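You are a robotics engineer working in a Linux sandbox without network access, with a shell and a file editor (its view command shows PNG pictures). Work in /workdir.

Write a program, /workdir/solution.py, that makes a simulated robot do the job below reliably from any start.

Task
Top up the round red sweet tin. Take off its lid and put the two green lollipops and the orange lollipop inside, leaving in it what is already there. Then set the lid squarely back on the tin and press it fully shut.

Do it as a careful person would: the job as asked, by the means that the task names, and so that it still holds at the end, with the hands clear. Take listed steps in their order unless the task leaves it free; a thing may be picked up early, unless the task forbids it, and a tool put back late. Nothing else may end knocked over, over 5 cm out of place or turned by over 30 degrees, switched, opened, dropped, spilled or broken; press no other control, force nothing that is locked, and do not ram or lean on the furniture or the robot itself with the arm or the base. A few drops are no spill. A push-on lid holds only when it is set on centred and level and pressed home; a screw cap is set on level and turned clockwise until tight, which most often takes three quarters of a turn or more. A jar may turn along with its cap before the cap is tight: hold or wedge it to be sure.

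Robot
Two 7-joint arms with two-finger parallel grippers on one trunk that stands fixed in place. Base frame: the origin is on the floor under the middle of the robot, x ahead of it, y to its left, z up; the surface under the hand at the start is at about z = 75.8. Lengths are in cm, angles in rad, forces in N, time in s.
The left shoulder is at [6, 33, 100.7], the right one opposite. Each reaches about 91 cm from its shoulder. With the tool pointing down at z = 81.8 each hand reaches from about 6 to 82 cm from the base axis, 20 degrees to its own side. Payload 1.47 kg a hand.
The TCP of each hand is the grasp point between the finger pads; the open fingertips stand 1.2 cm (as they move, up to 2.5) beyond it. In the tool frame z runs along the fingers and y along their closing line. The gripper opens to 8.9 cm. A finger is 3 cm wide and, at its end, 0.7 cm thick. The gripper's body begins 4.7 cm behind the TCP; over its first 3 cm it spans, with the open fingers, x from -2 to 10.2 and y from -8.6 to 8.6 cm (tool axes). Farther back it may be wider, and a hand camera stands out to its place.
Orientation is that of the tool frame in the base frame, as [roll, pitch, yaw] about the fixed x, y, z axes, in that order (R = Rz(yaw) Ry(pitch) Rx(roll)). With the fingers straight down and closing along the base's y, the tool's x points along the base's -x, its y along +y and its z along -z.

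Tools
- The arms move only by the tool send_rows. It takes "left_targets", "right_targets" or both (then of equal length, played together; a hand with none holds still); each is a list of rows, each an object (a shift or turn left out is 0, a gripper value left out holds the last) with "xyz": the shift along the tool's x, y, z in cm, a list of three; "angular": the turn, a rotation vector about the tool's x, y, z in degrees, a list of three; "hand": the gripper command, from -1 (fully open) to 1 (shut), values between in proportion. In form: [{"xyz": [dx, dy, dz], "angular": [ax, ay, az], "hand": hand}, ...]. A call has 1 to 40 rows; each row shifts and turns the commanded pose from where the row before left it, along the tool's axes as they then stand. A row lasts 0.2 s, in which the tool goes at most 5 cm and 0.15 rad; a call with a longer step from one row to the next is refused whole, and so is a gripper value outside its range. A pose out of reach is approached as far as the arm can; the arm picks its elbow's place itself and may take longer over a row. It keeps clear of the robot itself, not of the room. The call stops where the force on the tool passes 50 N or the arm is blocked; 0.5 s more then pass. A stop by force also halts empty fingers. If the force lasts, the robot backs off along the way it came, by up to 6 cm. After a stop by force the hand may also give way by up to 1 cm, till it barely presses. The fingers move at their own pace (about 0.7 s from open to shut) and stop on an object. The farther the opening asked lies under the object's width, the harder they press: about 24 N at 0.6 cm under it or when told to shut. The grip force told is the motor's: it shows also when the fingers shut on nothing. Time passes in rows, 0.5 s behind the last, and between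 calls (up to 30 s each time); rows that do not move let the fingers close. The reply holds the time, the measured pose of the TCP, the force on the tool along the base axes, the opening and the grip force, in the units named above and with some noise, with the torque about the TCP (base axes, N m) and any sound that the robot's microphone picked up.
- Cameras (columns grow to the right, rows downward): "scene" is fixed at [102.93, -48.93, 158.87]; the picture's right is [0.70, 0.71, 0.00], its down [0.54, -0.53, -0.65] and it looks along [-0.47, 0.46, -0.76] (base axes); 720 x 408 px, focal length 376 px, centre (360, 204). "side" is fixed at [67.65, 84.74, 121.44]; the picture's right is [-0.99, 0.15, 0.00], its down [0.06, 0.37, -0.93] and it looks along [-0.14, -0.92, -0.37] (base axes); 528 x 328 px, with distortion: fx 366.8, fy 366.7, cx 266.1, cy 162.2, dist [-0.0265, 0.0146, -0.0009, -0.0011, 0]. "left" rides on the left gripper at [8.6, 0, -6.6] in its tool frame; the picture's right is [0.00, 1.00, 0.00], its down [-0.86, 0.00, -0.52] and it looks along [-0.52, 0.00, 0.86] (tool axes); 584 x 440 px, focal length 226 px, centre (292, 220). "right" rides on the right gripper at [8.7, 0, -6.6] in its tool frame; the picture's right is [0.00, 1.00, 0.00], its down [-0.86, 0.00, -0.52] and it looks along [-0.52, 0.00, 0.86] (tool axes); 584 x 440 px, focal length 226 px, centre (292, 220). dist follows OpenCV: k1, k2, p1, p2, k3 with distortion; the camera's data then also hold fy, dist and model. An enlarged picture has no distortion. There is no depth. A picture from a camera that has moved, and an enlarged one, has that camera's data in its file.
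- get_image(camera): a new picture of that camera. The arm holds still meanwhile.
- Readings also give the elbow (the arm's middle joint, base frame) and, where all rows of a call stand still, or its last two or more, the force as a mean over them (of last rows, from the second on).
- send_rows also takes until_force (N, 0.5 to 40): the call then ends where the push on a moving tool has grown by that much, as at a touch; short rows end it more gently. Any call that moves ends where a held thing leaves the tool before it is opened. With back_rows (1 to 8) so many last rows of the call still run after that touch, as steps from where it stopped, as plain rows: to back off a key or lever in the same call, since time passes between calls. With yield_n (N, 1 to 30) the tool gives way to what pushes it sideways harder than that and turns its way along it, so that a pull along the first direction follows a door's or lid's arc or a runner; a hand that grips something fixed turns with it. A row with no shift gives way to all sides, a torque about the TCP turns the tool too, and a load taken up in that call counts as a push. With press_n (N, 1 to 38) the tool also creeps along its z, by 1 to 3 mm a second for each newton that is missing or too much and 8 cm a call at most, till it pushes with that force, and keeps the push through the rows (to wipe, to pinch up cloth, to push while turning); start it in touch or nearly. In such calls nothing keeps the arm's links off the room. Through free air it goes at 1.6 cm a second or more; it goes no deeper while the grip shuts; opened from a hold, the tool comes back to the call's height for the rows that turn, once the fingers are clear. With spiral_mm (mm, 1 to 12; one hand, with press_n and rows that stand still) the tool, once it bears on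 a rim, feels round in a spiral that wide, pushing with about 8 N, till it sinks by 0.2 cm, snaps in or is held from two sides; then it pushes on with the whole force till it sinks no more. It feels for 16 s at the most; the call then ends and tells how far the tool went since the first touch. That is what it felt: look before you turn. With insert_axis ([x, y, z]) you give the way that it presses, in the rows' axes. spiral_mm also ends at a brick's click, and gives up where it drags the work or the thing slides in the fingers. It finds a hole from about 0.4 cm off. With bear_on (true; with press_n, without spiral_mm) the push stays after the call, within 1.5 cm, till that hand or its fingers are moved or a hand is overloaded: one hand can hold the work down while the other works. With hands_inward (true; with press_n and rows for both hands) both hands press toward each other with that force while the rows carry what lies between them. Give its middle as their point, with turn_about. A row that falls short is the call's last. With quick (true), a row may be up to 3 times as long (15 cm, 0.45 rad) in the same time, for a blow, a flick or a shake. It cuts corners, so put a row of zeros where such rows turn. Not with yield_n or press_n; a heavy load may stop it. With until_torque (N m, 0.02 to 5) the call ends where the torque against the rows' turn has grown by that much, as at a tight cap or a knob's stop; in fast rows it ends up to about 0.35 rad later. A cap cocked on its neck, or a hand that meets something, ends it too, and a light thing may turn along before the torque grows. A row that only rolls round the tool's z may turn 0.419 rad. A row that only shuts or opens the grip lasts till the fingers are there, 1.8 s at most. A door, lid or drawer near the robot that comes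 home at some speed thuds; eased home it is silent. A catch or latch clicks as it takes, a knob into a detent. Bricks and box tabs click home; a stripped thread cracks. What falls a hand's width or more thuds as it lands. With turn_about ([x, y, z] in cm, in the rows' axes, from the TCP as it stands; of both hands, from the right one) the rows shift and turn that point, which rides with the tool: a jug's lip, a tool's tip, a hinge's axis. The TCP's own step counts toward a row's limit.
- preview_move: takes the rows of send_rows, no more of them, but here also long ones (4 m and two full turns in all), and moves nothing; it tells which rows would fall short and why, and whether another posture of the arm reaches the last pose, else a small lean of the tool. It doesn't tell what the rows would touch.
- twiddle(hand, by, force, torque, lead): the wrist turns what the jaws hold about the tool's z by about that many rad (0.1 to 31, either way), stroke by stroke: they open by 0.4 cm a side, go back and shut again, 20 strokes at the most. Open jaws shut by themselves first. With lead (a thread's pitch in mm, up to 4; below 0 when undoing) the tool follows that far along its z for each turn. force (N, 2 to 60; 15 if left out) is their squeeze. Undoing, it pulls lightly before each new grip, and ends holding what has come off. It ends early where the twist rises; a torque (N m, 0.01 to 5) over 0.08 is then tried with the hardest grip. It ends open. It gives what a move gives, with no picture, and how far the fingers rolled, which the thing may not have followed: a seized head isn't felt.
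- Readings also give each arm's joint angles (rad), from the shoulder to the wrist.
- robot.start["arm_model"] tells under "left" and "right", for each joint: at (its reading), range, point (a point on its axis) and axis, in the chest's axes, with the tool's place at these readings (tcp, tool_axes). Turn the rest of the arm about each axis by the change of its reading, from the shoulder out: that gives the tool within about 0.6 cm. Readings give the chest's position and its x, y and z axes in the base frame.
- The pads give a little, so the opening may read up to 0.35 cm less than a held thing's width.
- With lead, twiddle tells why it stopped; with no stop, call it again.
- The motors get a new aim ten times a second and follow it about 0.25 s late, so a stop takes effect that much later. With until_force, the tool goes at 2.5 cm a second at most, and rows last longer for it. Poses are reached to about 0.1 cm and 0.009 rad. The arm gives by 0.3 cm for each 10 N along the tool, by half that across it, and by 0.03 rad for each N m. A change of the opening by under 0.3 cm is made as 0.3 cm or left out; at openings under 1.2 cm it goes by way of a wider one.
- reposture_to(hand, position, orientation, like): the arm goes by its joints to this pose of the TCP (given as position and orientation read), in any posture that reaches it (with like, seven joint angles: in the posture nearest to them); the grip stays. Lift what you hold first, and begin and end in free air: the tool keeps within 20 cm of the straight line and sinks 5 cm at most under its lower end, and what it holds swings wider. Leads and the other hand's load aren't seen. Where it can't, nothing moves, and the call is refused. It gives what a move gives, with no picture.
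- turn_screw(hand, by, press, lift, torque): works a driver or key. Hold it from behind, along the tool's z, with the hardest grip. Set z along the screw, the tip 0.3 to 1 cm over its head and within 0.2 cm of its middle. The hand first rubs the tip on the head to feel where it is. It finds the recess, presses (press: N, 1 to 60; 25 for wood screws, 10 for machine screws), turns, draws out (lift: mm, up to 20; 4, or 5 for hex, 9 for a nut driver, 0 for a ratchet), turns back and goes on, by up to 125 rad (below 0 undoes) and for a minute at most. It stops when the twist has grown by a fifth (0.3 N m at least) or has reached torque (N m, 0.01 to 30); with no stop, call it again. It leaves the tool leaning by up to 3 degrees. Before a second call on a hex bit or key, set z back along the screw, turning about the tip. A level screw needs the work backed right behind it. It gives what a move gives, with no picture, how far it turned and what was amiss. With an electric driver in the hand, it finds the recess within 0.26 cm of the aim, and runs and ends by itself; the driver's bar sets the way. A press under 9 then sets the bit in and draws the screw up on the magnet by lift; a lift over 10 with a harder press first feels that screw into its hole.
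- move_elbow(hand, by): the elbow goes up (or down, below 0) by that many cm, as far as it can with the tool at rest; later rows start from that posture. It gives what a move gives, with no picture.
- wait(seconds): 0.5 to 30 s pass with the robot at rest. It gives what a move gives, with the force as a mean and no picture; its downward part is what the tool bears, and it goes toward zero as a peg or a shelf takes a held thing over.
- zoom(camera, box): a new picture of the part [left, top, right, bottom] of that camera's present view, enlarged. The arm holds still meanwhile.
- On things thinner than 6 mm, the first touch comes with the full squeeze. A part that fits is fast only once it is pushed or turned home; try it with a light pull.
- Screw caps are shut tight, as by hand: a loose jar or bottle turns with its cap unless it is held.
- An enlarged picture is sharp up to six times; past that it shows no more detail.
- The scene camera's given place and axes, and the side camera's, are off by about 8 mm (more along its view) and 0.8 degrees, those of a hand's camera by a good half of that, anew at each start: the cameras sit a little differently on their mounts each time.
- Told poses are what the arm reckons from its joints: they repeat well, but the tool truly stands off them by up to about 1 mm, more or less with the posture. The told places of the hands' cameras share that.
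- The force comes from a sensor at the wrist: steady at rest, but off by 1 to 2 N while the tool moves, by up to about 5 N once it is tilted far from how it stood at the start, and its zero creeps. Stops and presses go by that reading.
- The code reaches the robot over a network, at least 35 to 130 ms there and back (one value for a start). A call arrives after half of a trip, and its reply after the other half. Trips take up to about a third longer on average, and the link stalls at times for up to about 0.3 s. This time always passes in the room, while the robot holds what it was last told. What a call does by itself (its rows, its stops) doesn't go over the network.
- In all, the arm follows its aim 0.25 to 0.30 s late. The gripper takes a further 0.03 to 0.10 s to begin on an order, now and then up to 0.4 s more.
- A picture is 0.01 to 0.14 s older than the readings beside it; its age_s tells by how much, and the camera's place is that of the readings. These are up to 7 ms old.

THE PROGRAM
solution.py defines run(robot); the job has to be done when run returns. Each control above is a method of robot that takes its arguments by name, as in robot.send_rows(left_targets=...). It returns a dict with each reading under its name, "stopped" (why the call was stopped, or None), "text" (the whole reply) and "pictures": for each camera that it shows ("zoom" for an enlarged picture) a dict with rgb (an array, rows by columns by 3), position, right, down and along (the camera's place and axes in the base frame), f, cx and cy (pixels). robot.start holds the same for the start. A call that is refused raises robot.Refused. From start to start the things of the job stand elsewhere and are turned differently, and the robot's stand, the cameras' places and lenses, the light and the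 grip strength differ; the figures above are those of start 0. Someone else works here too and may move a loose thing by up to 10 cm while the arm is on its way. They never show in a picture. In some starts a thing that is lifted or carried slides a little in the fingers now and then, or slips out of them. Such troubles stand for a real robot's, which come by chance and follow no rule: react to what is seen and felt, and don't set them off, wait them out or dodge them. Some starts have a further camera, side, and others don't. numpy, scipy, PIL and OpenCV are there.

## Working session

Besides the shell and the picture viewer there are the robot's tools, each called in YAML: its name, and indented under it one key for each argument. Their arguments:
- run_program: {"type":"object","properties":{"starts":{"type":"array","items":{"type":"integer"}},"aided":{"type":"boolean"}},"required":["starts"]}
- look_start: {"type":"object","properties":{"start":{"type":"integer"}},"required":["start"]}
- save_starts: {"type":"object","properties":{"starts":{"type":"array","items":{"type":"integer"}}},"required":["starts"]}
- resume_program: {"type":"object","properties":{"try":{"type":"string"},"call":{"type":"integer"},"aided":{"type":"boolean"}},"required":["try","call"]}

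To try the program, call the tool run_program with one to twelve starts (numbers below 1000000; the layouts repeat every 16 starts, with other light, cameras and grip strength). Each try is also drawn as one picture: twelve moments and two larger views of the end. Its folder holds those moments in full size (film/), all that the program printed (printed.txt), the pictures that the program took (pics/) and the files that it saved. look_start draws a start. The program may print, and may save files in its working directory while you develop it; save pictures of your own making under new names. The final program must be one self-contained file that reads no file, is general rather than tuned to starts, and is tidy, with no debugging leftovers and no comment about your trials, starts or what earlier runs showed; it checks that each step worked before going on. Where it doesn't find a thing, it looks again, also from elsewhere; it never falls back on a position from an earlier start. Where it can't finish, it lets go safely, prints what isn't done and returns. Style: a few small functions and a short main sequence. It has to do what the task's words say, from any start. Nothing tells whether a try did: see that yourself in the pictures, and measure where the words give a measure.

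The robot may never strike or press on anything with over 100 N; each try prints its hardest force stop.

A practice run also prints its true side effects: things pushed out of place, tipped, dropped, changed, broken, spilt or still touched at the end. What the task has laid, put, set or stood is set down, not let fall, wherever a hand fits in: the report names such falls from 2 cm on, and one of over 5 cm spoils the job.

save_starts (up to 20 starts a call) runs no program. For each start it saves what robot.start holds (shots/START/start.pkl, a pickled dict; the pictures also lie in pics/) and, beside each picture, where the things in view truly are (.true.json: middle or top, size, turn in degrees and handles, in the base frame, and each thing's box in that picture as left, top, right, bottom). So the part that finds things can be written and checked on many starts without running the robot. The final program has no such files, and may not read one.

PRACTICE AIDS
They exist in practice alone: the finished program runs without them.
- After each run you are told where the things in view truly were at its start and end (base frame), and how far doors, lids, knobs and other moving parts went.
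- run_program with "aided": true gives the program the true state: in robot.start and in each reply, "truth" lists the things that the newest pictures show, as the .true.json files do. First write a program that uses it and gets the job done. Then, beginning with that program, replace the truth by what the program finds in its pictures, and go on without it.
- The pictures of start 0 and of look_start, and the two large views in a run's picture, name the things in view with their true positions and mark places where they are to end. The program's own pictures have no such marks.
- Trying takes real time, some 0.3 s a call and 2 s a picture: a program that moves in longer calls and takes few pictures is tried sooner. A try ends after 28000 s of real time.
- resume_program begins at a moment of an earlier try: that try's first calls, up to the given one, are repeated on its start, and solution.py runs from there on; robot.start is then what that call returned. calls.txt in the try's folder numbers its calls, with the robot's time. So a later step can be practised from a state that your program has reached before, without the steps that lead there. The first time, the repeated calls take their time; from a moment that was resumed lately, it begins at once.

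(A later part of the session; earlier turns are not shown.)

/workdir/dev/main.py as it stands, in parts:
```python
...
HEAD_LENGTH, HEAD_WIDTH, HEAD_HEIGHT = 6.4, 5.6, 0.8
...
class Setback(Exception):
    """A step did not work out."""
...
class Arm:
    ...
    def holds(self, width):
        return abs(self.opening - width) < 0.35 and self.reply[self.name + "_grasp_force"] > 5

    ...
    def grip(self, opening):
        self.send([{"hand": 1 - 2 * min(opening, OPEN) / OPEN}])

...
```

```bash
cd /workdir; sed -n 360,720p dev/main.py
```

```text
        outside = np.maximum(np.abs(x * np.cos(turn) + y * np.sin(turn)) - HEAD_LENGTH / 2,
                             np.abs(y * np.cos(turn) - x * np.sin(turn)) - HEAD_WIDTH / 2)
        stencil = (outside < 0) - 0.5 * ((outside >= 0) & (outside < 0.6))
        hits.append((*peak(response(mask, stencil / np.sum(outside < 0)) * close, grid), turn))
    score, head, turn = max(hits, key=lambda hit: hit[0])
    if score < 0.35:
        return None
    if stick is None:
        stick = max((turn, turn - np.pi), key=lambda bearing: stick_score(view, head, bearing))
    return Lollipop(head, stick)


def patches(views, colour, hidden):
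    """Places on the table where wrappers of this colour seem to lie, the surest first."""
    votes = 0
    disc = shares(np.hypot(*stencil_grid(3.5, 0.4)) < 3.5)
    for view in views:
        image, grid = view.from_above(np.array([55, 0, TABLE + HEAD_HEIGHT / 2]), 62, 0.4)
        mask = painted(image, colour) & (np.abs(grid[..., 0] - 57) < 37)
        for top, radius in hidden:
            mask &= ~view.covered(grid, top, radius)
        cover = response(mask, disc)
        votes = votes + cover * (cover > 0.2)
    places = []
    while votes.max() > 0 and len(places) < 4:
        places.append(peak(votes, grid)[1])
        votes[apart(grid, places[-1]) < 6] = 0
    return places


# ---------------------------------------------------------------- moving

class Arm:
    def __init__(self, robot, name, side):
        self.robot, self.name, self.side = robot, name, side
        self.shoulder = np.array([6.0, 33.0 * side, 100.7])
        self.home = np.array([42.0, 34.0 * side, 106.0])
        self.mount = np.zeros(6)
        self.reply = robot.start
        self.snapped = False  # whether the lid's last sound was that of snapping home

    @property
    def position(self):
        return np.array(self.reply[self.name + "_position"])

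    @property
    def axes(self):
        return Rotation.from_euler("xyz", self.reply[self.name + "_orientation"])

    @property
    def opening(self):
        return self.reply[self.name + "_grip_width"]

    @property
    def load(self):
        return -self.reply[self.name + "_contact_force"][2]

    def holds(self, width):
        return abs(self.opening - width) < 0.35 and self.reply[self.name + "_grasp_force"] > 5

    def heading(self, point):
        return bearing_of(point - self.shoulder)

    def twist(self, position, axes):
        """How far the wrist is turned from its middle, where the camera is on the hand's far side."""
        return wrapped(bearing_of(axes.apply([0, 1, 0])) + np.pi / 2 - self.heading(position))

    def reaches(self, position, axes):
        along = axes.apply(UP)
        wrist = position - 24.7 * along - self.shoulder
        stretch = np.hypot(wrist @ along, np.linalg.norm(np.cross(wrist, along)) - 7.6)
        return stretch < 63.8 and abs(self.twist(position, axes)) < 2.55

    def send(self, rows, **options):
        """Play rows; tells whether they were stopped."""
        for first in range(0, len(rows), 40):
            self.reply = self.robot.send_rows(**{self.name + "_targets": rows[first:first + 40]}, **options)
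            for line in self.reply["text"].splitlines():
                if line.startswith("heard") and ("snap" in line or "pop" in line):
                    self.snapped = line.rfind("snap") > line.rfind("pop")
            if self.reply["stopped"]:
                return True
        return False

    def move(self, position, axes=None, step=3.5, **options):
        """Head straight for a pose, turning the wrist the way that keeps it off its stop."""
        ends = []
        for place, turn in ((self.position, self.axes), (position, self.axes if axes is None else axes)):
            bearing = self.heading(place) + self.twist(place, turn)
            ends.append(np.r_[place, bearing, (tool(bearing).inv() * turn).as_rotvec()])
        way = ends[1] - ends[0]
        count = int(max(np.linalg.norm(way[:3]) / step, (abs(way[3]) + np.linalg.norm(way[4:])) / 0.13)) + 1
        turns = [tool(pose[3]) * Rotation.from_rotvec(pose[4:]) for pose in np.linspace(*ends, count + 1)]
        return self.send([{"xyz": a.inv().apply(way[:3] / count).tolist(),
                           "angular": (a.inv() * b).as_rotvec(degrees=True).tolist()}
                          for a, b in zip(turns, turns[1:])], **options)

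    def go(self, position, axes=None, step=3.5):
        """A move that has to arrive."""
        if self.move(position, axes, step) or np.linalg.norm(self.position - position) > 1.5:
            raise Setback(self.reply["stopped"] or f"the {self.name} hand fell short")

    def rise(self, height=TRAVEL):
        for _ in range(3):
            if self.position[2] < height - 0.5:
                self.move(at_height(self.position, height), step=2.0)

    def travel(self, position, axes):
        self.rise()
        self.go(position, axes)

    def lower(self, position, axes, early=1.0, late=1.0, up=UP):
        """Sink to a touch that is expected at this pose; tells how far above it the touch came, or None."""
        touched = self.move(position + early * up, axes, step=0.5, until_force=3)
        touched = touched or self.move(position - late * up, axes, step=0.15, until_force=3)
        return self.position[2] - position[2] if touched else None

    def pressing(self, force):
        """The options that make a call press straight down."""
        return {"press_n": force, "insert_axis": self.axes.inv().apply(-UP).tolist()}

    def drag(self, stand, axes, shift, depth):
        """Put the shut fingertips on a thing, at most so far under this pose, and draw it along."""
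        self.grip(0)
        self.travel(at_height(stand, TRAVEL), axes)
        short = self.lower(stand, axes, late=depth)
        if short is not None and short < 4:
            self.send([{}] * 4, **self.pressing(4))
            self.move(self.position + shift, step=0.5, **self.pressing(4))
        self.rise()

    def brush(self, start, end, drums):
        """Push along a level line with the flat of the shut fingertips; tells whether the line was in reach."""
        for lean, turn in product((0, 0.2, 0.4), (np.pi / 2, -np.pi / 2)):
            axes = Rotation.from_rotvec(-lean * toward(self.heading(start) + np.pi / 2))
            axes = axes * tool(bearing_of(end - start) + turn)
            way = [tcp_for(point, axes, 0) for point in np.linspace(start, end, 7)]
            if all(self.reaches(place, axes) and self.reaches(at_height(place, TRAVEL), axes)
                   and clearance(place, axes, 0, drums) > 0.2 for place in way):
                self.grip(0)
                self.travel(at_height(way[0], TRAVEL), axes)
                if not self.move(way[0], axes, step=0.5, until_force=3):
                    self.move(way[-1], axes, step=0.5, until_force=4)
                self.rise()
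                return True
        return False

    def grip(self, opening):
        self.send([{"hand": 1 - 2 * min(opening, OPEN) / OPEN}])

    def look(self):
        return View(self.robot.get_image(camera=self.name)["pictures"][self.name], self.mount)

    def look_down_on(self, point, height=TRAVEL + 1):
        """A picture from above the point, or from as near to that as the arm gets."""
        heading = self.heading(point)
        for back, lean in product(range(6, 80, 2), (0.25, 0.5)):
            place, axes = at_height(point, height) - back * toward(heading), tool(heading, lean)
            if self.reaches(place, axes):
                self.travel(place, axes)
                break
        return self.look()

    def sweep(self):
        """Pictures of this arm's half of the table, from three sides."""
        pictures = []
        for x, y, z, twist, lean in ((46, 22, 100, -1.3, 0), (64, 24, 105, 0, 0.25), (54, 20, 100, 1.3, 0)):
            place = np.array([x, y * self.side, z])
            self.travel(place, tool(self.heading(place) + twist, lean))
            pictures.append(self.look().picture)
        self.park()
        return pictures

    def unfold(self):
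        """Park in the plain elbow-up posture, in which the joints are far from their ends."""
        self.rise(self.home[2] - 4)
        with suppress(self.robot.Refused):
            self.reply = self.robot.reposture_to(hand=self.name, position=self.home.tolist(),
                                                 orientation=tool(0).as_euler("xyz").tolist(),
                                                 like=[0, 0, 0, 1.6, 0, 1.6, 0])

    def park(self):
        if apart(self.position, self.home) > 1:
            self.travel(self.home, tool(0))

    def let_go(self):
        """Set down what is held where the hand is, open the fingers and rise."""
        if self.opening > 0.2 and self.holds(self.opening):
            self.move(at_height(self.position, TABLE), step=0.25, until_force=3)
        if self.position[2] < TRAVEL + 1:
            self.grip(self.opening + 1.2)
            self.rise()


class Bench:
    """The two arms and what is known of the things."""

    def __init__(self, robot):
        self.robot = robot
        self.arms = (Arm(robot, "right", -1), Arm(robot, "left", 1))
        self.views = []
        self.tin = self.lid = self.pile = None
        self.sought = []  # where the lollipop now being fetched was last seen
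        self.grasps = []  # where the fingers have gone down for a lollipop
        self.fallen_in = []  # colours of lollipops that left the fingers over the tin

    def take_turn(self, arm):
        for other in self.arms:
            if other is not arm:
                other.park()
        return arm

    def nearest_arm(self, point):
        return self.take_turn(min(self.arms, key=lambda arm: apart(point, arm.shoulder) + arm.side))

    def survey(self):
        """Look the table over with both hands and the fixed camera, and calibrate the hand cameras."""
        views = []
        for arm in self.arms:
            pictures = self.take_turn(arm).sweep()
            if not arm.mount.any():
                arm.mount = mount_error(pictures, np.array([55, 22 * arm.side, TABLE]))
            views += [View(picture, arm.mount) for picture in pictures]
        self.views = views + [View(self.robot.get_image(camera="scene")["pictures"]["scene"])]

    def hidden(self):
        """The tin's mouth and the knob, whose colours are not those of a loose lollipop."""
        return [(self.tin, TIN_RADIUS + 0.5), (self.lid.knob, 2.0)]

    def drums(self):
        return [(self.tin, TIN_RADIUS), (self.lid.middle + LID_TOP * UP, LID_RADIUS),
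                (self.lid.knob + 0.5 * UP, KNOB_WIDTH / 2)]

    def lid_is_seated(self):
        return abs(self.lid.middle[2] - SEAT) < 0.7 and not self.lid.tilt.any()

    def lid_is_on_tin(self):
        return apart(self.lid.middle, self.tin) < TIN_RADIUS + LID_RADIUS + 0.5 and self.lid.middle[2] > TABLE + 1.5


# ---------------------------------------------------------------- the lid

def lid_places(bench):
    """Where to look for the lid: its last known place, then wherever a new survey shows a red disc."""
    if bench.lid is not None:
        yield bench.lid.middle
    bench.survey()
    hits = [red_disc(view, np.array([55, 0, z]), 50) for view in bench.views for z in (TABLE, SEAT)]
    for _, place in sorted(hits, key=lambda hit: -hit[0])[:4]:
        yield place


def look_for_lid(bench, arm=None):
    """Find the lid, from straight above its knob."""
    for place in lid_places(bench):
        looker, found = bench.take_turn(arm) if arm else bench.nearest_arm(place), []
        for height in (TRAVEL + 3, TRAVEL + 1, TRAVEL + 7):
            view = looker.look_down_on(place, height)
            guesses = level_lids(view, place, 22, (TABLE, TABLE + 3, SEAT))
            score, lid = find_resting_lid(view, guesses + ([] if bench.tin is None else leaning_lids(view, bench.tin)))
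            if lid is None:
                break
            found.append((score, lid))
            if apart(lid.knob, place) < 3 and score > 0.55:
                break
            place = lid.knob
        if found:
            bench.lid = best(found)[1]
            return
    raise Setback("the lid was not found")


def look_into_tin(bench, arm):
    """Find the open tin's rim and the pile in it."""
    for height in (TRAVEL + 2, TRAVEL + 12, TRAVEL + 2):
        view = bench.take_turn(arm).look_down_on(bench.tin, height)
        rim = find_rim(view, bench.tin, 20)
        if rim is not None:
            centred, bench.tin = apart(rim, bench.tin) < 2, rim
            if centred:
                bench.pile = find_pile(view, rim) - rim if bench.pile is None else bench.pile
                return view
    raise Setback("the open tin was not found")


def settle_contents(bench, arm):
    """Look into the tin, push in any stick that lies over its rim, and give the last picture."""
    tried = np.array([])
    while True:
        view = look_into_tin(bench, arm)
        fresh = [turn for turn in find_overhangs(view, bench.tin) if all(np.abs(wrapped(tried - turn)) > 0.15)]
        if not fresh or len(tried) > 3:
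            return view
        tried = np.append(tried, fresh[0])
        outward = toward(fresh[0])
        crossing = bench.tin + TIN_RADIUS * outward + 0.3 * UP
        arm.brush(crossing + 6 * outward, crossing - 3.5 * outward, bench.drums())


def lid_axes(arm, lid, goal):
    """The most upright way to hold the level lid in which the arm reaches the lid as it lies, and the goal."""
    for lean in (0, 0.15, 0.3, 0.45):
        axes = tool(arm.heading(lid.knob), lean)
        if (all(arm.reaches(at_height(place, TRAVEL), axes) for place in (lid.knob, goal))
                and arm.reaches(at_height(lid.knob + 3.5 * lid.axis, TRAVEL), Rotation.from_rotvec(lid.tilt) * axes)):
            return axes
    return None


def lid_carrier(bench):
    """The arm that carries the lid to the tin most nearly upright; of two alike, the one nearer to the tin."""
    def drawback(arm):
        axes = lid_axes(arm, bench.lid, bench.tin)
        return 1 if axes is None else round(axes.apply(UP)[2], 2), apart(bench.tin, arm.shoulder) + arm.side

    return min(bench.arms, key=drawback)


def lid_spot(bench, arm):
    """A free place beside the tin, off the ways that the lollipops will take."""
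    heads = bench.sought + [head for colour in set(WANTED) for head in patches(bench.views, colour, bench.hidden())]
    ways = np.vstack([np.linspace(head, bench.tin, 20) for head in heads] + [bench.tin])
    taken = np.array(heads + [bench.lid.middle])
    spots = [at_height(bench.tin, TABLE) + distance * toward(side * turn)
             for distance, side, turn in product((19, 22, 25), (-1, 1), np.radians(np.arange(60, 121, 10)))]
    spots = [spot for spot in spots
             if abs(spot[0] - bench.tin[0]) < 11.5 and lid_axes(arm, bench.lid, spot) is not None]
    if not spots:
        raise Setback("no place for the lid is within reach")
    return max(spots, key=lambda spot: min(apart(taken, spot).min(), 17) + 0.5 * min(apart(ways, spot).min(), 14)
               - 0.05 * (apart(spot, bench.tin) + apart(spot, arm.shoulder)))


def lift_lid(bench, arm, goal):
    """Take the lid by its knob, along its axis, and raise it level over the height of the tin's rim."""
    lid, upright = bench.lid, lid_axes(arm, bench.lid, goal)
    if upright is None:
        raise Setback("the lid is out of reach")
    tilt = Rotation.from_rotvec(lid.tilt)
    stand, axes = lid.middle + tilt.apply(tcp_for(LID_TOP * UP, upright, 4.5)), tilt * upright
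    bench.take_turn(arm).travel(at_height(stand + 2 * lid.axis, TRAVEL), axes)
    arm.grip(4.5)
    unloaded = arm.load
    still = find_knob(arm.look(), lid.knob, 3)
    if still is None or apart(still, lid.knob) > 1:
        raise Setback("the lid is no longer where it was seen")
    if arm.lower(stand, axes, early=2.0, late=2.0, up=lid.axis) is None:
        raise Setback("the fingers did not meet the lid")
    arm.go(stand + ((arm.position - stand) @ lid.axis + 0.3) * lid.axis, axes)
    arm.grip(0)
    if not arm.holds(KNOB_WIDTH):
        raise Setback("the knob was missed")
    arm.go(arm.position + 2.5 * UP, step=0.4)
    if arm.load - unloaded > 3.5:
        raise Setback("the tin came up with the lid")
    arm.go(at_height(arm.position, RIM + 2 + LID_HANG), upright, step=1.5)


def hold_lid_over(bench, arm, place, tolerance):
    """Bring the held lid level over a place, going by the hand camera."""
    for _ in range(6):
```

```bash
cd /workdir; sed -n 720,1100p dev/main.py; cat dev/tail.py
```

```text
    for _ in range(6):
        view = arm.look()
        _, lid = best(fit_lids(view, level_lids(view, arm.position, 12, [arm.position[2] - LID_HANG])))
        if lid is None or not arm.holds(KNOB_WIDTH):
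            raise Setback("the lid is not in the hand")
        bench.lid = lid
        tilt = lid.tilt * (np.linalg.norm(lid.tilt) > 0.3 * tolerance)
        if apart(lid.middle, place) < tolerance and not tilt.any():
            return
        level = Rotation.from_rotvec(-tilt)
        arm.go(at_height(place, RIM + 2) + level.apply(arm.position - lid.middle), level * arm.axes, step=2.5)


def set_lid_down(bench, arm, spot):
    hold_lid_over(bench, arm, spot, 0.4)
    arm.lower(arm.position - (bench.lid.middle[2] - TABLE) * UP, arm.axes)
    arm.let_go()


def move_lid_aside(bench):
    """Take the lid from where it was last seen to a free place on the table."""
    arm = bench.nearest_arm(bench.lid.knob)
    spot = lid_spot(bench, arm)
    lift_lid(bench, arm, spot)
    set_lid_down(bench, arm, spot)
    look_for_lid(bench)
    if bench.lid_is_on_tin():
        raise Setback("the lid is still on the tin")


def open_tin(bench):
    look_for_lid(bench)
    if bench.tin is None or bench.lid_is_seated():
        bench.tin = at_height(bench.lid.middle, RIM)
    if bench.lid_is_on_tin():
        move_lid_aside(bench)
    settle_contents(bench, lid_carrier(bench))


def shift_lid(bench):
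    """Move the lid to another place on the table, and leave the tin open even if that goes wrong."""
    try:
        look_for_lid(bench)
        move_lid_aside(bench)
    except Setback:
        for arm in bench.arms:
            arm.let_go()
        open_tin(bench)


def seat_lid(bench, arm):
    """Sink the held lid over the rim to just short of its seat, feeling about a little; tells whether it went."""
    for x, y in ((0, 0), (0, 0), (1, 0), (-1, 0), (0, 1), (0, -1)):
        hold_lid_over(bench, arm, bench.tin + 0.16 * np.array([x, y, 0]), 0.1)
        start, seat = arm.position, arm.position[2] - bench.lid.middle[2] + SEAT
        arm.move(at_height(start, seat + 0.45), step=0.15, until_force=3)
        if arm.position[2] < seat + 0.75 and arm.holds(KNOB_WIDTH):
            return True
        arm.go(start, step=1.0)
    return False


def press_lid_home(arm):
    """Let go of the knob and press beside it, harder each time, until the lid has snapped home."""
    arm.grip(KNOB_WIDTH + 1.2)
    for force in (15, 22, 30, 38):
        arm.send([{}] * 6, **arm.pressing(force))
        if arm.snapped and force > 15:
            break
    arm.grip(KNOB_WIDTH + 2.4)


def close_tin(bench):
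    open_tin(bench)
    arm = lid_carrier(bench)
    look_for_lid(bench, arm)
    spot = bench.lid.middle
    lift_lid(bench, arm, bench.tin)
    arm.snapped = False
    if not seat_lid(bench, arm):
        set_lid_down(bench, arm, spot)
        raise Setback("the lid did not slip over the rim")
    press_lid_home(arm)
    look_for_lid(bench, arm)
    if not (arm.snapped and bench.lid_is_seated()):
        raise Setback("the lid did not snap home")


# ---------------------------------------------------------------- the lollipops

def topple(bench, place):
    """Brush along the tin's wall, so that a lollipop that leans on it lies down; gives where it may then lie."""
    bearing = bearing_of(place - bench.tin)
    beside = at_height(bench.tin, TABLE + 2.8) + (TIN_RADIUS + 1.8) * toward(bearing)
    for along in (toward(bearing + np.pi / 2), toward(bearing - np.pi / 2)):
        if bench.nearest_arm(beside).brush(beside - 8 * along, beside + 6 * along, bench.drums()):
            return at_height(beside + 8 * along, place[2])
    return place


def lollipop_places(bench, colour):
    """Where to look: where one was last seen, where a new survey shows one, and at last against the tin's wall."""
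    yield from bench.sought + patches(bench.views, colour, bench.hidden())
    bench.survey()
    places = patches(bench.views, colour, bench.hidden())
    yield from places
    yield from (topple(bench, place) for place in places if apart(place, bench.tin) < TIN_RADIUS + 4)


def look_for_lollipop(bench, colour):
    """A loose lollipop of this colour, seen from straight above; None if there is none."""
    for place in lollipop_places(bench, colour):
        for within in (14, 4, 4):
            arm = bench.nearest_arm(place)
            arm.grip(OPEN)
            lollipop = find_lollipop(arm.look_down_on(place), colour, place, within, bench.hidden())
            if lollipop is None:
                break
            if apart(lollipop.head, place) < 3:
                bench.sought = [lollipop.head]
                return lollipop
            place = lollipop.head
    bench.sought = []
    return None


def head_place(bench, stick):
    """Where a head lies in the tin so that a stick with this bearing clears the wall."""
    away = bearing_of(-bench.pile)
    return bench.tin - 1.8 * toward(stick) - 0.5 * abs(np.sin(stick - away)) * toward(away)


def plan_drop(bench, arm, axes, position, lollipop):
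    """The score and pose over the tin that lay a lollipop, held as given, on the pile and clear of the wall."""
    away, plans = bearing_of(-bench.pile), []
    for turn in np.radians(np.arange(-90, 91, 15)):
        spin = Rotation.from_rotvec((away + turn - lollipop.stick) * UP)
        place = head_place(bench, away + turn) + 1.5 * UP + spin.apply(position - lollipop.head)
        if arm.reaches(place, spin * axes):
            plans.append((-turn ** 2, Grasp(arm, place, spin * axes)))
    return best(plans)


def plan_grasp(bench, lollipop):
    """The best grasp across the head that is in reach, clears the tin and the lid and can end in the tin."""
    plans = []
    for arm, flip, lean in product(bench.arms, (0, np.pi), (0, 0.17, -0.17, 0.35)):
        axes = tool(lollipop.stick + flip, lean)
        position = tcp_for(lollipop.head - HEAD_HEIGHT / 2 * UP, axes, HEAD_WIDTH)
        if not (arm.reaches(position, axes) and arm.reaches(at_height(position, HOVER), axes)):
            continue
        gap = clearance(position, axes, STRADDLE, bench.drums())
        score, drop = plan_drop(bench, arm, axes, position, lollipop)
        if gap > 0.6 and drop is not None:
            outward = max(0, axes.apply([1, 0, 0])[1] * np.sign(position[1] - bench.tin[1]))
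            score -= 2 * abs(lean) + 0.3 * (max(0, 2 - gap) + outward) + 0.03 * apart(position, arm.shoulder)
            plans.append((score, Grasp(arm, position, axes)))
    return best(plans)[1]


def plan_slide(bench, arm, lollipop):
    """The fingertips' pose on the head and the shortest free shift after which it can be gripped, or None."""
    heading = arm.heading(lollipop.head)
    body = lollipop.head + np.outer(np.linspace(-1, STICK_END - 2, 4), toward(lollipop.stick))
    for distance, turn in product((4, 7, 10, 14, 18, 23), np.radians([180, 150, 210, 120, 240, 90, 270, 45, 315, 0])):
        shift = distance * toward(heading + turn)
        if any(apart(body + share * shift, middle).min() < min(radius + 3.5, apart(body, middle).min() - 0.2)
               for share in (0.25, 0.5, 0.75, 1) for middle, radius in bench.drums()):
            continue
        if any(plan_grasp(bench, lollipop._replace(head=lollipop.head + share * shift)) is None for share in (0.7, 1)):
            continue
        for lean, twist in product((0, 0.35, 0.6, 0.85), (0, 1, -1, 2, -2)):
            axes = tool(heading + twist, lean)
            corner = 1.5 * np.cos(lean) * toward(heading + twist) * (lean > 0)
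            stand = tcp_for(lollipop.head + HEAD_HEIGHT / 2 * UP + corner, axes, 0)
            if all(arm.reaches(place, axes) and clearance(place, axes, 0, bench.drums()) > 0.5
                   for place in (stand, stand + shift, at_height(stand, HOVER))):
                return stand, axes, shift
    return None


def slide_to_free_place(bench, lollipop):
    """Draw a lollipop that cannot be gripped where it lies to a better place, under the shut fingertips."""
    arm = bench.nearest_arm(lollipop.head)
    plan = plan_slide(bench, arm, lollipop)
    if plan is None:
        if apart(lollipop.head, bench.lid.middle) < 3 * LID_RADIUS:
            shift_lid(bench)
        raise Setback("a lollipop lies where it cannot be gripped")
    stand, axes, shift = plan
    arm.drag(stand, axes, shift, HEAD_HEIGHT)
    bench.sought = [lollipop.head + shift]


def pick_up(bench, colour, lollipop, grasp):
    arm = bench.take_turn(grasp.arm)
    arm.travel(at_height(grasp.position, HOVER), grasp.axes)
    arm.grip(STRADDLE)
    bench.grasps.append(lollipop.head)
    still = find_lollipop(arm.look(), colour, lollipop.head, 3, bench.hidden())
    if still is None or apart(still.head, lollipop.head) > 0.6 or abs(np.sin(still.stick - lollipop.stick)) > 0.2:
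        raise Setback("the lollipop is no longer where it was seen")
    short = arm.lower(tcp_for(at_height(lollipop.head, TABLE), grasp.axes, STRADDLE), grasp.axes, early=1.3)
    if short is None or short > 0.55:
        raise Setback("the fingers did not get down beside the lollipop")
    arm.go(grasp.position + (short + 0.08) * UP, grasp.axes)
    arm.grip(0)
    if not arm.holds(HEAD_WIDTH):
        raise Setback("the lollipop was missed")
    arm.go(at_height(arm.position, RIM + 1.5 + grasp.position[2] - lollipop.head[2]), step=1.5)


def held_lollipop(colour, lollipop, grasp):
    """Where the lollipop in the fingers is, seen over the place that it was taken from."""
    arm = grasp.arm
    near = arm.position + lollipop.head - grasp.position
    held = find_lollipop(arm.look(), colour, near, 2, stick=lollipop.stick)
    if not arm.holds(HEAD_WIDTH):
        raise Setback("the lollipop is not in the hand")
    return held or lollipop._replace(head=near)


def lay_in_tin(bench, colour, lollipop, grasp):
    """Set the held lollipop down on the pile."""
    arm, start = grasp.arm, grasp.arm.position
    for _ in range(3):
        held = held_lollipop(colour, lollipop, grasp)
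        _, drop = plan_drop(bench, arm, arm.axes, arm.position, held)
        if drop is None:
            raise Setback("the tin is out of reach")
        arm.go(drop.position, drop.axes, step=2.5)
        short = arm.lower(drop.position - (1.5 - HEAD_HEIGHT / 2) * UP, drop.axes, early=0.5, late=RIM - TABLE - 1.5)
        if not arm.holds(HEAD_WIDTH):
            raise Setback("the lollipop is not in the hand")
        if short is not None and short < -HEAD_HEIGHT:
            return arm.grip(HEAD_WIDTH + 1)
        look_into_tin(bench, arm)
        arm.go(start, grasp.axes, step=2.5)
    raise Setback("the lollipop did not get down onto the pile")


def lies_in_tin(bench, arm, colour):
    """Whether a wrapper of this colour shows in the tin, if only by its edge."""
    return len(wrappers_in(settle_contents(bench, arm), bench.tin, colour, RIM)) > 40


def prepare_grasp(bench, colour, lollipop):
    """The lollipop and a grasp on it; where there is none, or it has failed there twice, it is slid first."""
    if plan_grasp(bench, lollipop) is None or sum(apart(place, lollipop.head) < 0.5 for place in bench.grasps) > 1:
        slide_to_free_place(bench, lollipop)
        lollipop = look_for_lollipop(bench, colour)
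    grasp = lollipop and plan_grasp(bench, lollipop)
    if not grasp:
        raise Setback("the lollipop did not slide to where it can be gripped")
    return lollipop, grasp


def put_in(bench, colour):
    if colour in bench.fallen_in and not lies_in_tin(bench, bench.nearest_arm(bench.tin), colour):
        bench.fallen_in.remove(colour)
    lollipop = look_for_lollipop(bench, colour)
    if lollipop is None:
        if colour in bench.fallen_in:
            return bench.fallen_in.remove(colour)
        shift_lid(bench)
        raise Setback(f"no loose {colour} lollipop was found")
    lollipop, grasp = prepare_grasp(bench, colour, lollipop)
    pick_up(bench, colour, lollipop, grasp)
    try:
        lay_in_tin(bench, colour, lollipop, grasp)
        if not lies_in_tin(bench, grasp.arm, colour):
            raise Setback("the lollipop is not seen in the tin")
    except Setback:
        bench.fallen_in += [colour] * int(apart(grasp.arm.position, bench.tin) < 2 * TIN_RADIUS)
        raise
    bench.sought = []


# ---------------------------------------------------------------- the job

def attempt(bench, step, *arguments):
    """Try a step a few times, letting go safely after each setback; tells whether it worked."""
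    for count in range(10):
        try:
            step(bench, *arguments)
            return True
        except (Setback, bench.robot.Refused) as setback:
            print("Setback:", setback)
        for arm in bench.arms:
            with suppress(bench.robot.Refused):
                arm.let_go()
                if count % 2:
                    arm.unfold()
    return False


def run(robot):
    bench = Bench(robot)
    for arm in bench.arms:
        arm.unfold()
    if attempt(bench, open_tin):
        undone = [f"one {colour} lollipop is not in the tin" for colour in WANTED if not attempt(bench, put_in, colour)]
        undone += [] if attempt(bench, close_tin) else ["the lid is not pressed shut"]
    else:
        undone = ["the tin is not opened and nothing is put in"]
    for arm in bench.arms:
        with suppress(Setback, robot.Refused):
            arm.park()
    print("Not done: " + "; ".join(undone) if undone else "Done: the lollipops are in and the lid is shut.")


# ---- development logging
import sys as _sys, pickle as _pickle
_log = open('log.txt', 'w'); _n = [0]; _rec = []
def _p(*a):
    print(*a, file=_log, flush=True)
def _fmt(x):
    if isinstance(x, np.ndarray): return str(np.round(x, 2).tolist())
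    if isinstance(x, (float, np.floating)): return '%.2f' % x
    if isinstance(x, Rotation): return 'R' + str(np.round(x.as_euler('ZXY'), 2).tolist())
    if isinstance(x, Arm): return x.name
    if isinstance(x, View): return 'view'
    if isinstance(x, (tuple, list)): return '(' + ', '.join(map(_fmt, x)) + ')'
    return str(x)
class _Proxy:
    def __init__(s, r): s._r = r; s.start = r.start; s.Refused = r.Refused
    def __getattr__(s, name):
        def call(**kw):
            who = []; f = _sys._getframe(1)
            while f and len(who) < 9:
                if f.f_code.co_name not in ('send', 'move', 'wrap', '_mv', 'go', 'attempt', 'run', '_run_code', '<module>') and f.f_code.co_filename.endswith('solution.py'): who.append(f.f_code.co_name)
                f = f.f_back
            r = getattr(s._r, name)(**kw); _n[0] += 1
            if name == 'get_image':
                _rec.append((_n[0], kw['camera'], r['pictures'][kw['camera']], r.get('truth')))
                _p(_n[0], 'pic', kw['camera'], '<'.join(who[1:3]))
            elif 'time' in r:
                h = kw.get('hand') or ('left' if 'left_targets' in kw else 'right')
                ex = [x[:110] for x in r['text'].split('\n') if not x.startswith(('left_', 'right_', 'time', 'chest', 'stopped')) and 'joints allow' not in x]
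                st = r['stopped'] or ''
                _p(_n[0], '<'.join(who[:2]), h[0], r[h + '_position'], 'Fz', r[h + '_contact_force'][2], 'w', r[h + '_grip_width'], 'TOUCH' if 'as much as was asked' in st else st[:150], ex or '')
            return r
        return call
def _wrap(name):
    fn = globals()[name]
    def wrap(*a, **k):
        out = fn(*a, **k)
        _p('   =', name, _fmt(out)); return out
    globals()[name] = wrap
for _f in ('mount_error', 'find_resting_lid', 'find_rim', 'find_pile', 'find_lollipop', 'patches', 'lid_spot', 'plan_slide', 'find_overhangs'):
    if _f in globals(): _wrap(_f)
_held = held_lollipop
def held_lollipop(colour, lollipop, grasp):
    h = _held(colour, lollipop, grasp); arm = grasp.arm
    near = arm.position + lollipop.head - grasp.position
    _p('   = inhand along %.2f across %.2f' % ((h.head - near) @ toward(h.stick), (h.head - near) @ toward(h.stick + np.pi / 2))); return h
_fl = fit_lids
def fit_lids(view, guesses):
    out = _fl(view, guesses)
    if _sys._getframe(1).f_code.co_name == 'hold_lid_over': _p('   = held_lid', _fmt(best(out)))
    return out
_move = Arm.move
def _mv(self, position, axes=None, step=3.5, **o):
    st = _move(self, position, axes, step, **o)
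    if not st and not o:
        d = np.linalg.norm(self.position - position); a = 0 if axes is None else (axes * self.axes.inv()).magnitude()
        if d > 0.5 or a > 0.04: _p('   !! short by %.2f cm %.2f rad' % (d, a), self.reply[self.name + '_joint angles'])
    return st
Arm.move = _mv
_print = print
def print(*a, **k):
    _print(*a, **k)
    if 'file' not in k: _print('>>>', *a, file=_log, flush=True)
_run = run
def run(robot):
    import os; _p('cwd', os.getcwd(), sorted(robot.start))
    try: _run(_Proxy(robot))
    finally: _pickle.dump(_rec, open('rec.pkl', 'wb'))
```

```bash
cd /workdir; grep -n -E "^(6[6-9]|7[0-9]) " runs/037_start100/log.txt | cut -c1-260; ls runs | tail -3
```

```text
88:66 travel<look_down_on l [44.13, 33.12, 92.44] Fz 0.1 w 8.88  
89:67 pic left look_down_on<look_for_lollipop
91:68 travel<pick_up l [50.42, 33.58, 88.5] Fz 0.1 w 8.88  
92:69 grip<pick_up l [50.41, 33.58, 88.5] Fz 0.1 w 7.39  
93:70 pic left pick_up<put_in
95:71 lower<pick_up l [50.44, 33.64, 78.99] Fz 0.1 w 7.39  
96:72 lower<pick_up l [50.43, 33.63, 77.67] Fz 0.6 w 7.39 TOUCH 
97:73 pick_up<put_in l [50.4, 33.6, 78.11] Fz -0.1 w 7.39  
98:74 grip<pick_up l [50.45, 33.67, 78.43] Fz 0.0 w 0.76 stopped in row 1 (left hand): the force on the tool passed its limit at 50 N (the readings are from after the stop); the commanded pose is now the mea ['stops so far: 1, the hardest at 50 N']
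100:75 grip<let_go l [50.47, 33.66, 78.45] Fz 0.5 w 1.95  ['stops so far: 1, the hardest at 50 N']
101:76 rise<let_go l [50.46, 33.66, 91.51] Fz 0.0 w 1.95  ['stops so far: 1, the hardest at 50 N']
103:77 grip<look_for_lollipop l [50.46, 33.69, 91.47] Fz 0.0 w 8.88  ['stops so far: 1, the hardest at 50 N']
104:78 travel<look_down_on l [44.39, 33.57, 92.45] Fz 0.5 w 8.88  ['stops so far: 1, the hardest at 50 N']
105:79 pic left look_down_on<look_for_lollipop
037_start84
037_start86
037_start99
```

```bash
cd /workdir; grep -h -E "grip<pick_up" runs/037_*/log.txt runs/034_*/log.txt | grep -v "w 7\.[34]" | awk '{print $4,$5,$6,$7,$8,$9,$10}' | sort -k5 -n | awk '{printf "%s %s %s | ", $3,$5,$7} END {print ""}'
```

```text
78.18] -0.7 5.6 | 78.48] -0.5 5.6 | 78.23] -0.4 5.6 | 78.3] -0.4 5.62 | 78.2] -0.4 5.59 | 78.46] -0.4 5.61 | 78.26] -0.3 5.6 | 78.3] -0.3 5.59 | 78.33] -0.3 5.59 | 78.34] -0.3 5.6 | 78.24] -0.2 5.59 | 78.18] -0.2 5.64 | 78.28] -0.2 5.59 | 78.28] -0.2 5.6 | 78.23] -0.2 5.61 | 78.5] -0.2 5.59 | 78.26] -0.2 5.64 | 78.29] -0.2 5.6 | 78.31] -0.2 5.59 | 78.46] -0.2 5.59 | 78.22] -0.1 5.6 | 78.22] -0.1 5.62 | 78.3] -0.1 5.62 | 78.24] -0.1 5.59 | 78.35] -0.1 5.62 | 78.21] -0.1 5.64 | 78.28] -0.1 5.61 | 78.55] -0.1 5.62 | 78.38] -0.1 5.6 | 78.3] 0.0 5.65 | 78.4] 0.0 5.6 | 78.3] 0.0 5.64 | 78.43] 0.0 0.76 | 78.51] 0.0 5.6 | 78.29] 0.0 5.61 | 78.29] 0.0 5.59 | 78.31] 0.0 5.59 | 78.24] 0.0 5.6 | 78.27] 0.0 5.6 | 78.27] 0.0 5.59 | 78.46] 0.0 5.59 | 78.26] 0.1 5.6 | 78.26] 0.1 5.6 | 78.26] 0.1 5.6 | 78.26] 0.1 5.62 | 78.22] 0.1 5.61 | 78.28] 0.1 5.59 | 78.26] 0.1 5.59 | 78.26] 0.1 5.62 | 78.26] 0.1 5.6 | 78.36] 0.1 5.61 | 78.48] 0.1 5.6 | 78.44] 0.1 5.61 | 78.27] 0.2 5.6 | 78.2] 0.2 5.61 | 78.29] 0.2 5.65 | 78.49] 0.2 5.6 | 78.42] 0.2 5.64 | 78.34] 0.2 5.6 | 78.66] 0.2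 5.59 | 78.3] 0.3 5.59 | 78.32] 0.3 5.6 | 78.29] 0.3 5.68 | 78.41] 0.3 5.61 | 78.69] 0.3 5.61 | 78.27] 0.4 5.6 | 78.29] 0.5 5.64 | 78.26] 0.8 5.71 | 78.54] 1.7 5.62 | 78.28] 1.8 5.59 | 78.47] 2.4 5.6 | 78.35] 2.5 5.61 | 78.24] 2.9 5.63 | 78.48] 3.0 0.0 | 78.41] 3.2 0.32 | 78.57] 4.0 0.0 | 78.47] 5.3 0.0 | 
```

```bash
cd /workdir; python - <<'E'
p='dev/main.py'; s=open(p).read()
old="""    arm.grip(0)
    if not arm.holds(HEAD_WIDTH):
        raise Setback("the lollipop was missed")"""
new="""    arm.grip(HEAD_WIDTH - 0.8)  # no farther: empty fingers would swing into the table
    if not arm.holds(HEAD_WIDTH):
        raise Setback("the lollipop was missed")"""
assert old in s
open(p,'w').write(s.replace(old,new))
E
cp dev/main.py dev/main_v8.py; cat dev/main.py dev/tail.py > solution.py; python -c "import ast;ast.parse(open('solution.py').read())"
```

```text
(no output)
```

run_program:
  starts: [100,1000,1001,1002,1003,1004,1005,1006,1007,1008,1009,1010]

```text
start 100: the program ran to its end; ended at 247 s after 133 calls; force stops 0; side effects: none; picture: runs/038_start100/film.png
truly, at the start (base frame, cm): sweet tin middle [63.0, 5.0, 80.0], turned -90.0 degrees; lollipop middle [51.0, 31.6, 76.4], turned -74.0 degrees; lollipop middle [75.0, 27.5, 76.4], turned 140.0 degrees; lollipop middle [57.7, -34.4, 76.4], turned 61.0 degrees; lid middle [63.0, 5.0, 84.8], turned -90.0 degrees
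truly, at the end (base frame, cm): sweet tin middle [63.1, 5.1, 80.0], turned -90.0 degrees; lollipop middle [63.0, 5.2, 81.6], turned -162.0 degrees; lollipop middle [63.3, 5.3, 80.8], turned -177.0 degrees; lollipop middle [63.0, 5.3, 82.4], turned 169.0 degrees; lollipop gift pack middle [47.2, -65.8, 90.0], turned -5.0 degrees; lollipop gift pack middle [47.2, -65.5, 86.0], turned -180.0 degrees; lollipop gift pack middle [47.2, -65.1, 82.0], turned -10.0 degrees; lid middle [63.1, 5.1, 84.8], turned -94.0 degrees; lollipop gift pack middle [47.2, -65.0, 78.0], turned 180.0 degrees; lollipop gift pack middle [74.2, -61.0, 98.0], turned 10.0 degrees; lollipop gift pack middle [74.2, -61.5, 94.0], turned 178.0 degrees; lollipop middle [63.2, 6.4, 80.0], turned 140.0 degrees
Done: the lollipops are in and the lid is shut.

start 1000: the program ran to its end; ended at 249 s after 142 calls; force stops 0; side effects: none; picture: runs/038_start1000/film.png
truly, at the start (base frame, cm): sweet tin middle [63.0, -5.0, 80.0], turned -90.0 degrees; lollipop middle [57.9, 29.2, 76.4], turned -21.0 degrees; lollipop middle [81.3, 29.0, 76.4], turned 20.0 degrees; lollipop middle [57.8, -32.4, 76.4], turned 66.0 degrees; lid middle [63.0, -5.0, 84.8], turned -90.0 degrees
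truly, at the end (base frame, cm): sweet tin middle [63.0, -5.0, 80.0], turned -90.0 degrees; lollipop middle [62.9, -5.1, 80.8], turned -177.0 degrees; lollipop middle [63.3, -5.2, 81.6], turned -131.0 degrees; lollipop middle [63.2, -5.2, 82.6], turned 169.0 degrees; lid middle [63.0, -5.0, 84.8], turned -91.0 degrees; lollipop gift pack middle [47.2, -75.8, 90.0], turned -5.0 degrees
Setback: stopped in row 7 (right hand): the held thing left the tool; the commanded pose is now the measured one
Done: the lollipops are in and the lid is shut.

start 1001: the program ran to its end; ended at 244 s after 131 calls; force stops 0; side effects: none; picture: runs/038_start1001/film.png
truly, at the start (base frame, cm): sweet tin middle [58.0, 5.0, 80.0], turned -90.0 degrees; lollipop middle [49.6, 28.0, 76.4], turned -178.0 degrees; lollipop middle [65.7, 35.0, 76.4], turned 2.0 degrees; lollipop middle [49.6, -34.5, 76.4], turned 73.0 degrees; lid middle [58.0, 5.0, 84.8], turned -90.0 degrees
truly, at the end (base frame, cm): sweet tin middle [58.0, 5.0, 80.0], turned -90.0 degrees; lollipop middle [57.8, 4.9, 80.8], turned -177.0 degrees; lollipop middle [58.1, 5.0, 81.6], turned -162.0 degrees; lollipop middle [57.9, 5.1, 82.4], turned 168.0 degrees; lollipop gift pack middle [42.2, -65.8, 90.0], turned -5.0 degrees; lollipop gift pack middle [42.2, -65.5, 86.0], turned 180.0 degrees; lollipop gift pack middle [42.2, -65.1, 82.0], turned -10.0 degrees; lollipop gift pack middle [69.2, -61.0, 98.0], turned 10.0 degrees; lid middle [58.0, 5.0, 84.8], turned -90.0 degrees; lollipop gift pack middle [69.2, -61.5, 94.0], turned 178.0 degrees; lollipop gift pack middle [42.2, -65.0, 78.0], turned 180.0 degrees; lollipop gift pack middle [69.2, -62.4, 90.0], turned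 5.0 degrees; lollipop middle [58.2, 6.3, 80.0], turned 140.0 degrees; lollipop middle [58.3, 3.6, 79.2], turned -135.0 degrees; lollipop middle [57.8, 5.7, 78.4], turned 160.0 degrees; lollipop gift pack middle [69.2, -62.7, 86.0], turned -170.0 degrees
Done: the lollipops are in and the lid is shut.

start 1002: the program ran to its end; ended at 238 s after 130 calls; force stops 0; side effects: none; picture: runs/038_start1002/film.png
truly, at the start (base frame, cm): sweet tin middle [63.0, -5.0, 80.0], turned -90.0 degrees; lollipop middle [63.9, 11.8, 76.4], turned 30.0 degrees; lollipop middle [79.4, 23.7, 76.4], turned -166.0 degrees; lollipop middle [49.1, -4.7, 76.4], turned -62.0 degrees; lollipop gift pack middle [47.2, -75.8, 90.0], turned -5.0 degrees; lollipop gift pack middle [47.2, -75.5, 86.0], turned 180.0 degrees; lollipop gift pack middle [47.2, -75.1, 82.0], turned -10.0 degrees; lollipop gift pack middle [47.2, -75.0, 78.0], turned 180.0 degrees; lollipop gift pack middle [74.2, -71.0, 98.0], turned 10.0 degrees; lollipop gift pack middle [74.2, -71.5, 94.0], turned 178.0 degrees; lollipop gift pack middle [74.2, -72.4, 90.0], turned 5.0 degrees; lollipop gift pack middle [74.2, -72.7, 86.0], turned -170.0 degrees; lollipop gift pack middle [73.4, -72.8, 82.0], turned 170.0 degrees; lollipop gift pack middle [72.8, -73.9, 78.0], turned 180.0 degrees; lid middle [63.0, -5.0, 84.8], turned -90.0 degrees
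truly, at the end (base frame, cm): sweet tin middle [63.0, -5.0, 80.0], turned -90.0 degrees; lollipop middle [62.6, -5.1, 80.8], turned -177.0 degrees; lollipop middle [62.7, -4.9, 81.6], turned -178.0 degrees; lollipop middle [63.0, -4.9, 82.4], turned 168.0 degrees; lid middle [63.0, -5.0, 84.8], turned -89.0 degrees; lollipop gift pack middle [47.2, -75.8, 90.0], turned -5.0 degrees
Done: the lollipops are in and the lid is shut.

start 1003: the program ran to its end; ended at 280 s after 153 calls; force stops 0; side effects: none; picture: runs/038_start1003/film.png
truly, at the start (base frame, cm): sweet tin middle [63.0, 0.0, 80.0], turned -90.0 degrees; lollipop middle [48.2, 2.5, 76.4], turned 52.0 degrees; lollipop middle [66.6, 34.4, 76.4], turned 149.0 degrees; lollipop middle [59.4, -38.1, 76.4], turned 33.0 degrees; lid middle [63.0, 0.0, 84.8], turned -90.0 degrees
truly, at the end (base frame, cm): sweet tin middle [63.0, 0.0, 80.0], turned -90.0 degrees; lollipop middle [62.9, 0.0, 80.8], turned -173.0 degrees; lollipop middle [62.8, -0.2, 81.5], turned -173.0 degrees; lollipop middle [63.0, 0.0, 82.3], turned 172.0 degrees; lollipop gift pack middle [47.2, -70.8, 90.0], turned -5.0 degrees; lollipop gift pack middle [47.2, -70.5, 86.0], turned 180.0 degrees; lollipop gift pack middle [47.2, -70.1, 82.0], turned -10.0 degrees
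Setback: the fingers did not get down beside the lollipop
Done: the lollipops are in and the lid is shut.

start 1004: the program ran to its end; ended at 230 s after 129 calls; force stops 0; side effects: none; picture: runs/038_start1004/film.png
truly, at the start (base frame, cm): sweet tin middle [58.0, 0.0, 80.0], turned -90.0 degrees; lollipop middle [58.3, 15.0, 76.4], turned -35.0 degrees; lollipop middle [70.8, 37.4, 76.4], turned 167.0 degrees; lollipop middle [45.0, -34.8, 76.4], turned -27.0 degrees; lid middle [58.0, 0.0, 84.8], turned -90.0 degrees
truly, at the end (base frame, cm): sweet tin middle [58.1, 0.1, 80.0], turned -90.0 degrees; lollipop middle [58.0, 0.0, 81.6], turned -164.0 degrees; lollipop middle [58.0, 0.3, 80.8], turned -180.0 degrees; lollipop middle [57.9, 0.3, 82.4], turned 165.0 degrees; lollipop gift pack middle [42.2, -70.8, 90.0], turned -5.0 degrees; lollipop gift pack middle [42.2, -70.5, 86.0], turned 180.0 degrees; lollipop gift pack middle [69.2, -66.0, 98.0], turned 10.0 degrees; lollipop gift pack middle [42.2, -70.1, 82.0], turned -10.0 degrees; lid middle [58.1, 0.1, 84.8], turned -89.0 degrees; lollipop gift pack middle [69.2, -66.5, 94.0], turned 178.0 degrees
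Done: the lollipops are in and the lid is shut.

start 1005: the program ran to its end; ended at 286 s after 157 calls; force stops 0; side effects: none; picture: runs/038_start1005/film.png
truly, at the start (base frame, cm): sweet tin middle [63.0, -5.0, 80.0], turned -90.0 degrees; lollipop middle [75.5, 29.3, 76.4], turned 42.0 degrees; lollipop middle [80.5, 15.4, 76.4], turned 108.0 degrees; lollipop middle [48.4, -38.6, 76.4], turned 45.0 degrees; lid middle [63.0, -5.0, 84.8], turned -90.0 degrees
truly, at the end (base frame, cm): sweet tin middle [63.0, -5.0, 80.0], turned -90.0 degrees; lollipop middle [62.7, -5.2, 80.8], turned -176.0 degrees; lollipop middle [62.6, -5.0, 81.6], turned -177.0 degrees; lollipop middle [63.2, -5.0, 82.4], turned 168.0 degrees; lid middle [63.0, -5.0, 84.8], turned -90.0 degrees; lollipop gift pack middle [47.2, -75.8, 90.0], turned -5.0 degrees
Setback: stopped in row 6 (left hand): the held thing left the tool; the commanded pose is now the measured one
Done: the lollipops are in and the lid is shut.

start 1006: the program ran to its end; ended at 243 s after 145 calls; force stops 0; side effects: none; picture: runs/038_start1006/film.png
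truly, at the start (base frame, cm): sweet tin middle [58.0, -5.0, 80.0], turned -90.0 degrees; lollipop middle [43.4, 12.9, 76.4], turned 118.0 degrees; lollipop middle [50.2, 27.6, 76.4], turned 175.0 degrees; lollipop middle [65.4, -42.7, 76.4], turned -115.0 degrees; lid middle [58.0, -5.0, 84.8], turned -90.0 degrees
truly, at the end (base frame, cm): sweet tin middle [58.0, -5.0, 80.0], turned -90.0 degrees; lollipop middle [57.9, -5.2, 80.8], turned -173.0 degrees; lollipop middle [57.8, -5.1, 81.6], turned -174.0 degrees; lollipop middle [57.7, -5.0, 82.4], turned -173.0 degrees; lid middle [58.0, -5.0, 84.8], turned -90.0 degrees; lollipop middle [58.2, -3.7, 80.0], turned 140.0 degrees; lollipop middle [58.3, -6.5, 79.2], turned -135.0 degrees; lollipop middle [57.8, -4.3, 78.4], turned 160.0 degrees; lollipop middle [57.9, -5.9, 77.6], turned -155.0 degrees; lollipop gift pack middle [42.2, -75.8, 90.0], turned -5.0 degrees; lollipop middle [57.7, -5.0, 76.8], turned -180.0 degrees
Setback: the lollipop was missed
Done: the lollipops are in and the lid is shut.

start 1007: the program ran to its end; ended at 233 s after 130 calls; force stops 0; side effects: none; picture: runs/038_start1007/film.png
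truly, at the start (base frame, cm): sweet tin middle [58.0, 5.0, 80.0], turned -90.0 degrees; lollipop middle [61.4, 42.3, 76.4], turned -170.0 degrees; lollipop middle [69.2, 26.8, 76.4], turned -114.0 degrees; lollipop middle [42.3, -17.2, 76.4], turned 19.0 degrees; lid middle [58.0, 5.0, 84.8], turned -90.0 degrees
truly, at the end (base frame, cm): sweet tin middle [58.1, 5.1, 80.0], turned -90.0 degrees; lollipop middle [57.8, 5.0, 81.6], turned -173.0 degrees; lollipop middle [58.1, 5.1, 80.8], turned -159.0 degrees; lollipop middle [58.1, 5.0, 82.4], turned 172.0 degrees; lollipop gift pack middle [42.2, -65.8, 90.0], turned -5.0 degrees; lollipop gift pack middle [42.2, -65.5, 86.0], turned 180.0 degrees; lollipop gift pack middle [69.2, -61.0, 98.0], turned 10.0 degrees; lollipop gift pack middle [42.2, -65.1, 82.0], turned -10.0 degrees; lid middle [58.1, 5.1, 84.8], turned -90.0 degrees; lollipop gift pack middle [69.2, -61.5, 94.0], turned 178.0 degrees; lollipop gift pack middle [42.2, -65.0, 78.0], turned 180.0 degrees; lollipop gift pack middle [69.2, -62.4, 90.0], turned 5.0 degrees; lollipop gift pack middle [69.2, -62.7, 86.0], turned -170.0 degrees
Done: the lollipops are in and the lid is shut.

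start 1008: the program ran to its end; ended at 256 s after 147 calls; force stops 0; side effects: none; picture: runs/038_start1008/film.png
truly, at the start (base frame, cm): sweet tin middle [63.0, -5.0, 80.0], turned -90.0 degrees; lollipop middle [60.1, 31.2, 76.4], turned 169.0 degrees; lollipop middle [77.9, 24.7, 76.4], turned 154.0 degrees; lollipop middle [73.8, -32.1, 76.4], turned -22.0 degrees; lid middle [63.0, -5.0, 84.8], turned -90.0 degrees
truly, at the end (base frame, cm): sweet tin middle [63.1, -5.0, 80.0], turned -90.0 degrees; lollipop middle [62.7, -5.1, 80.8], turned -177.0 degrees; lollipop middle [62.7, -5.0, 81.6], turned -175.0 degrees; lollipop middle [62.9, -4.9, 82.4], turned 170.0 degrees; lid middle [63.1, -5.0, 84.8], turned -89.0 degrees; lollipop gift pack middle [47.2, -75.8, 90.0], turned -5.0 degrees
Setback: stopped in row 6 (right hand): the held thing left the tool; the commanded pose is now the measured one
Done: the lollipops are in and the lid is shut.

start 1009: the program ran to its end; ended at 255 s after 143 calls; force stops 0; side effects: none; picture: runs/038_start1009/film.png
truly, at the start (base frame, cm): sweet tin middle [63.0, 0.0, 80.0], turned -90.0 degrees; lollipop middle [58.6, 31.8, 76.4], turned -87.0 degrees; lollipop middle [73.3, 36.7, 76.4], turned 9.0 degrees; lollipop middle [53.5, -37.4, 76.4], turned -31.0 degrees; lid middle [63.0, 0.0, 84.8], turned -90.0 degrees
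truly, at the end (base frame, cm): sweet tin middle [63.0, -0.1, 80.0], turned -90.0 degrees; lollipop middle [63.2, 0.0, 80.8], turned -174.0 degrees; lollipop middle [63.1, -0.1, 81.6], turned -173.0 degrees; lollipop middle [63.1, -0.3, 82.4], turned 172.0 degrees; lollipop gift pack middle [47.2, -70.8, 90.0], turned -5.0 degrees; lollipop gift pack middle [47.2, -70.5, 86.0], turned 180.0 degrees; lollipop gift pack middle [47.2, -70.1, 82.0], turned -10.0 degrees
Setback: the fingers did not get down beside the lollipop
Done: the lollipops are in and the lid is shut.

start 1010: the program ran to its end; ended at 261 s after 144 calls; force stops 0; side effects: none; picture: runs/038_start1010/film.png
truly, at the start (base frame, cm): sweet tin middle [53.0, -10.0, 80.0], turned -90.0 degrees; lollipop middle [43.4, 27.4, 76.4], turned -122.0 degrees; lollipop middle [77.6, 9.2, 76.4], turned -118.0 degrees; lollipop middle [53.6, -45.1, 76.4], turned -106.0 degrees; lid middle [53.0, -10.0, 84.8], turned -90.0 degrees
truly, at the end (base frame, cm): sweet tin middle [53.1, -10.0, 80.0], turned -90.0 degrees; lollipop middle [52.9, -9.8, 81.6], turned -174.0 degrees; lollipop middle [52.7, -9.6, 80.8], turned -178.0 degrees; lollipop middle [52.8, -9.7, 82.4], turned -177.0 degrees; lid middle [53.1, -10.0, 84.8], turned -89.0 degrees; lollipop middle [53.3, -8.6, 80.0], turned 140.0 degrees; lollipop middle [53.4, -11.4, 79.2], turned -135.0 degrees; lollipop middle [52.9, -9.3, 78.4], turned 160.0 degrees; lollipop middle [53.0, -10.8, 77.6], turned -155.0 degrees
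Done: the lollipops are in and the lid is shut.
```

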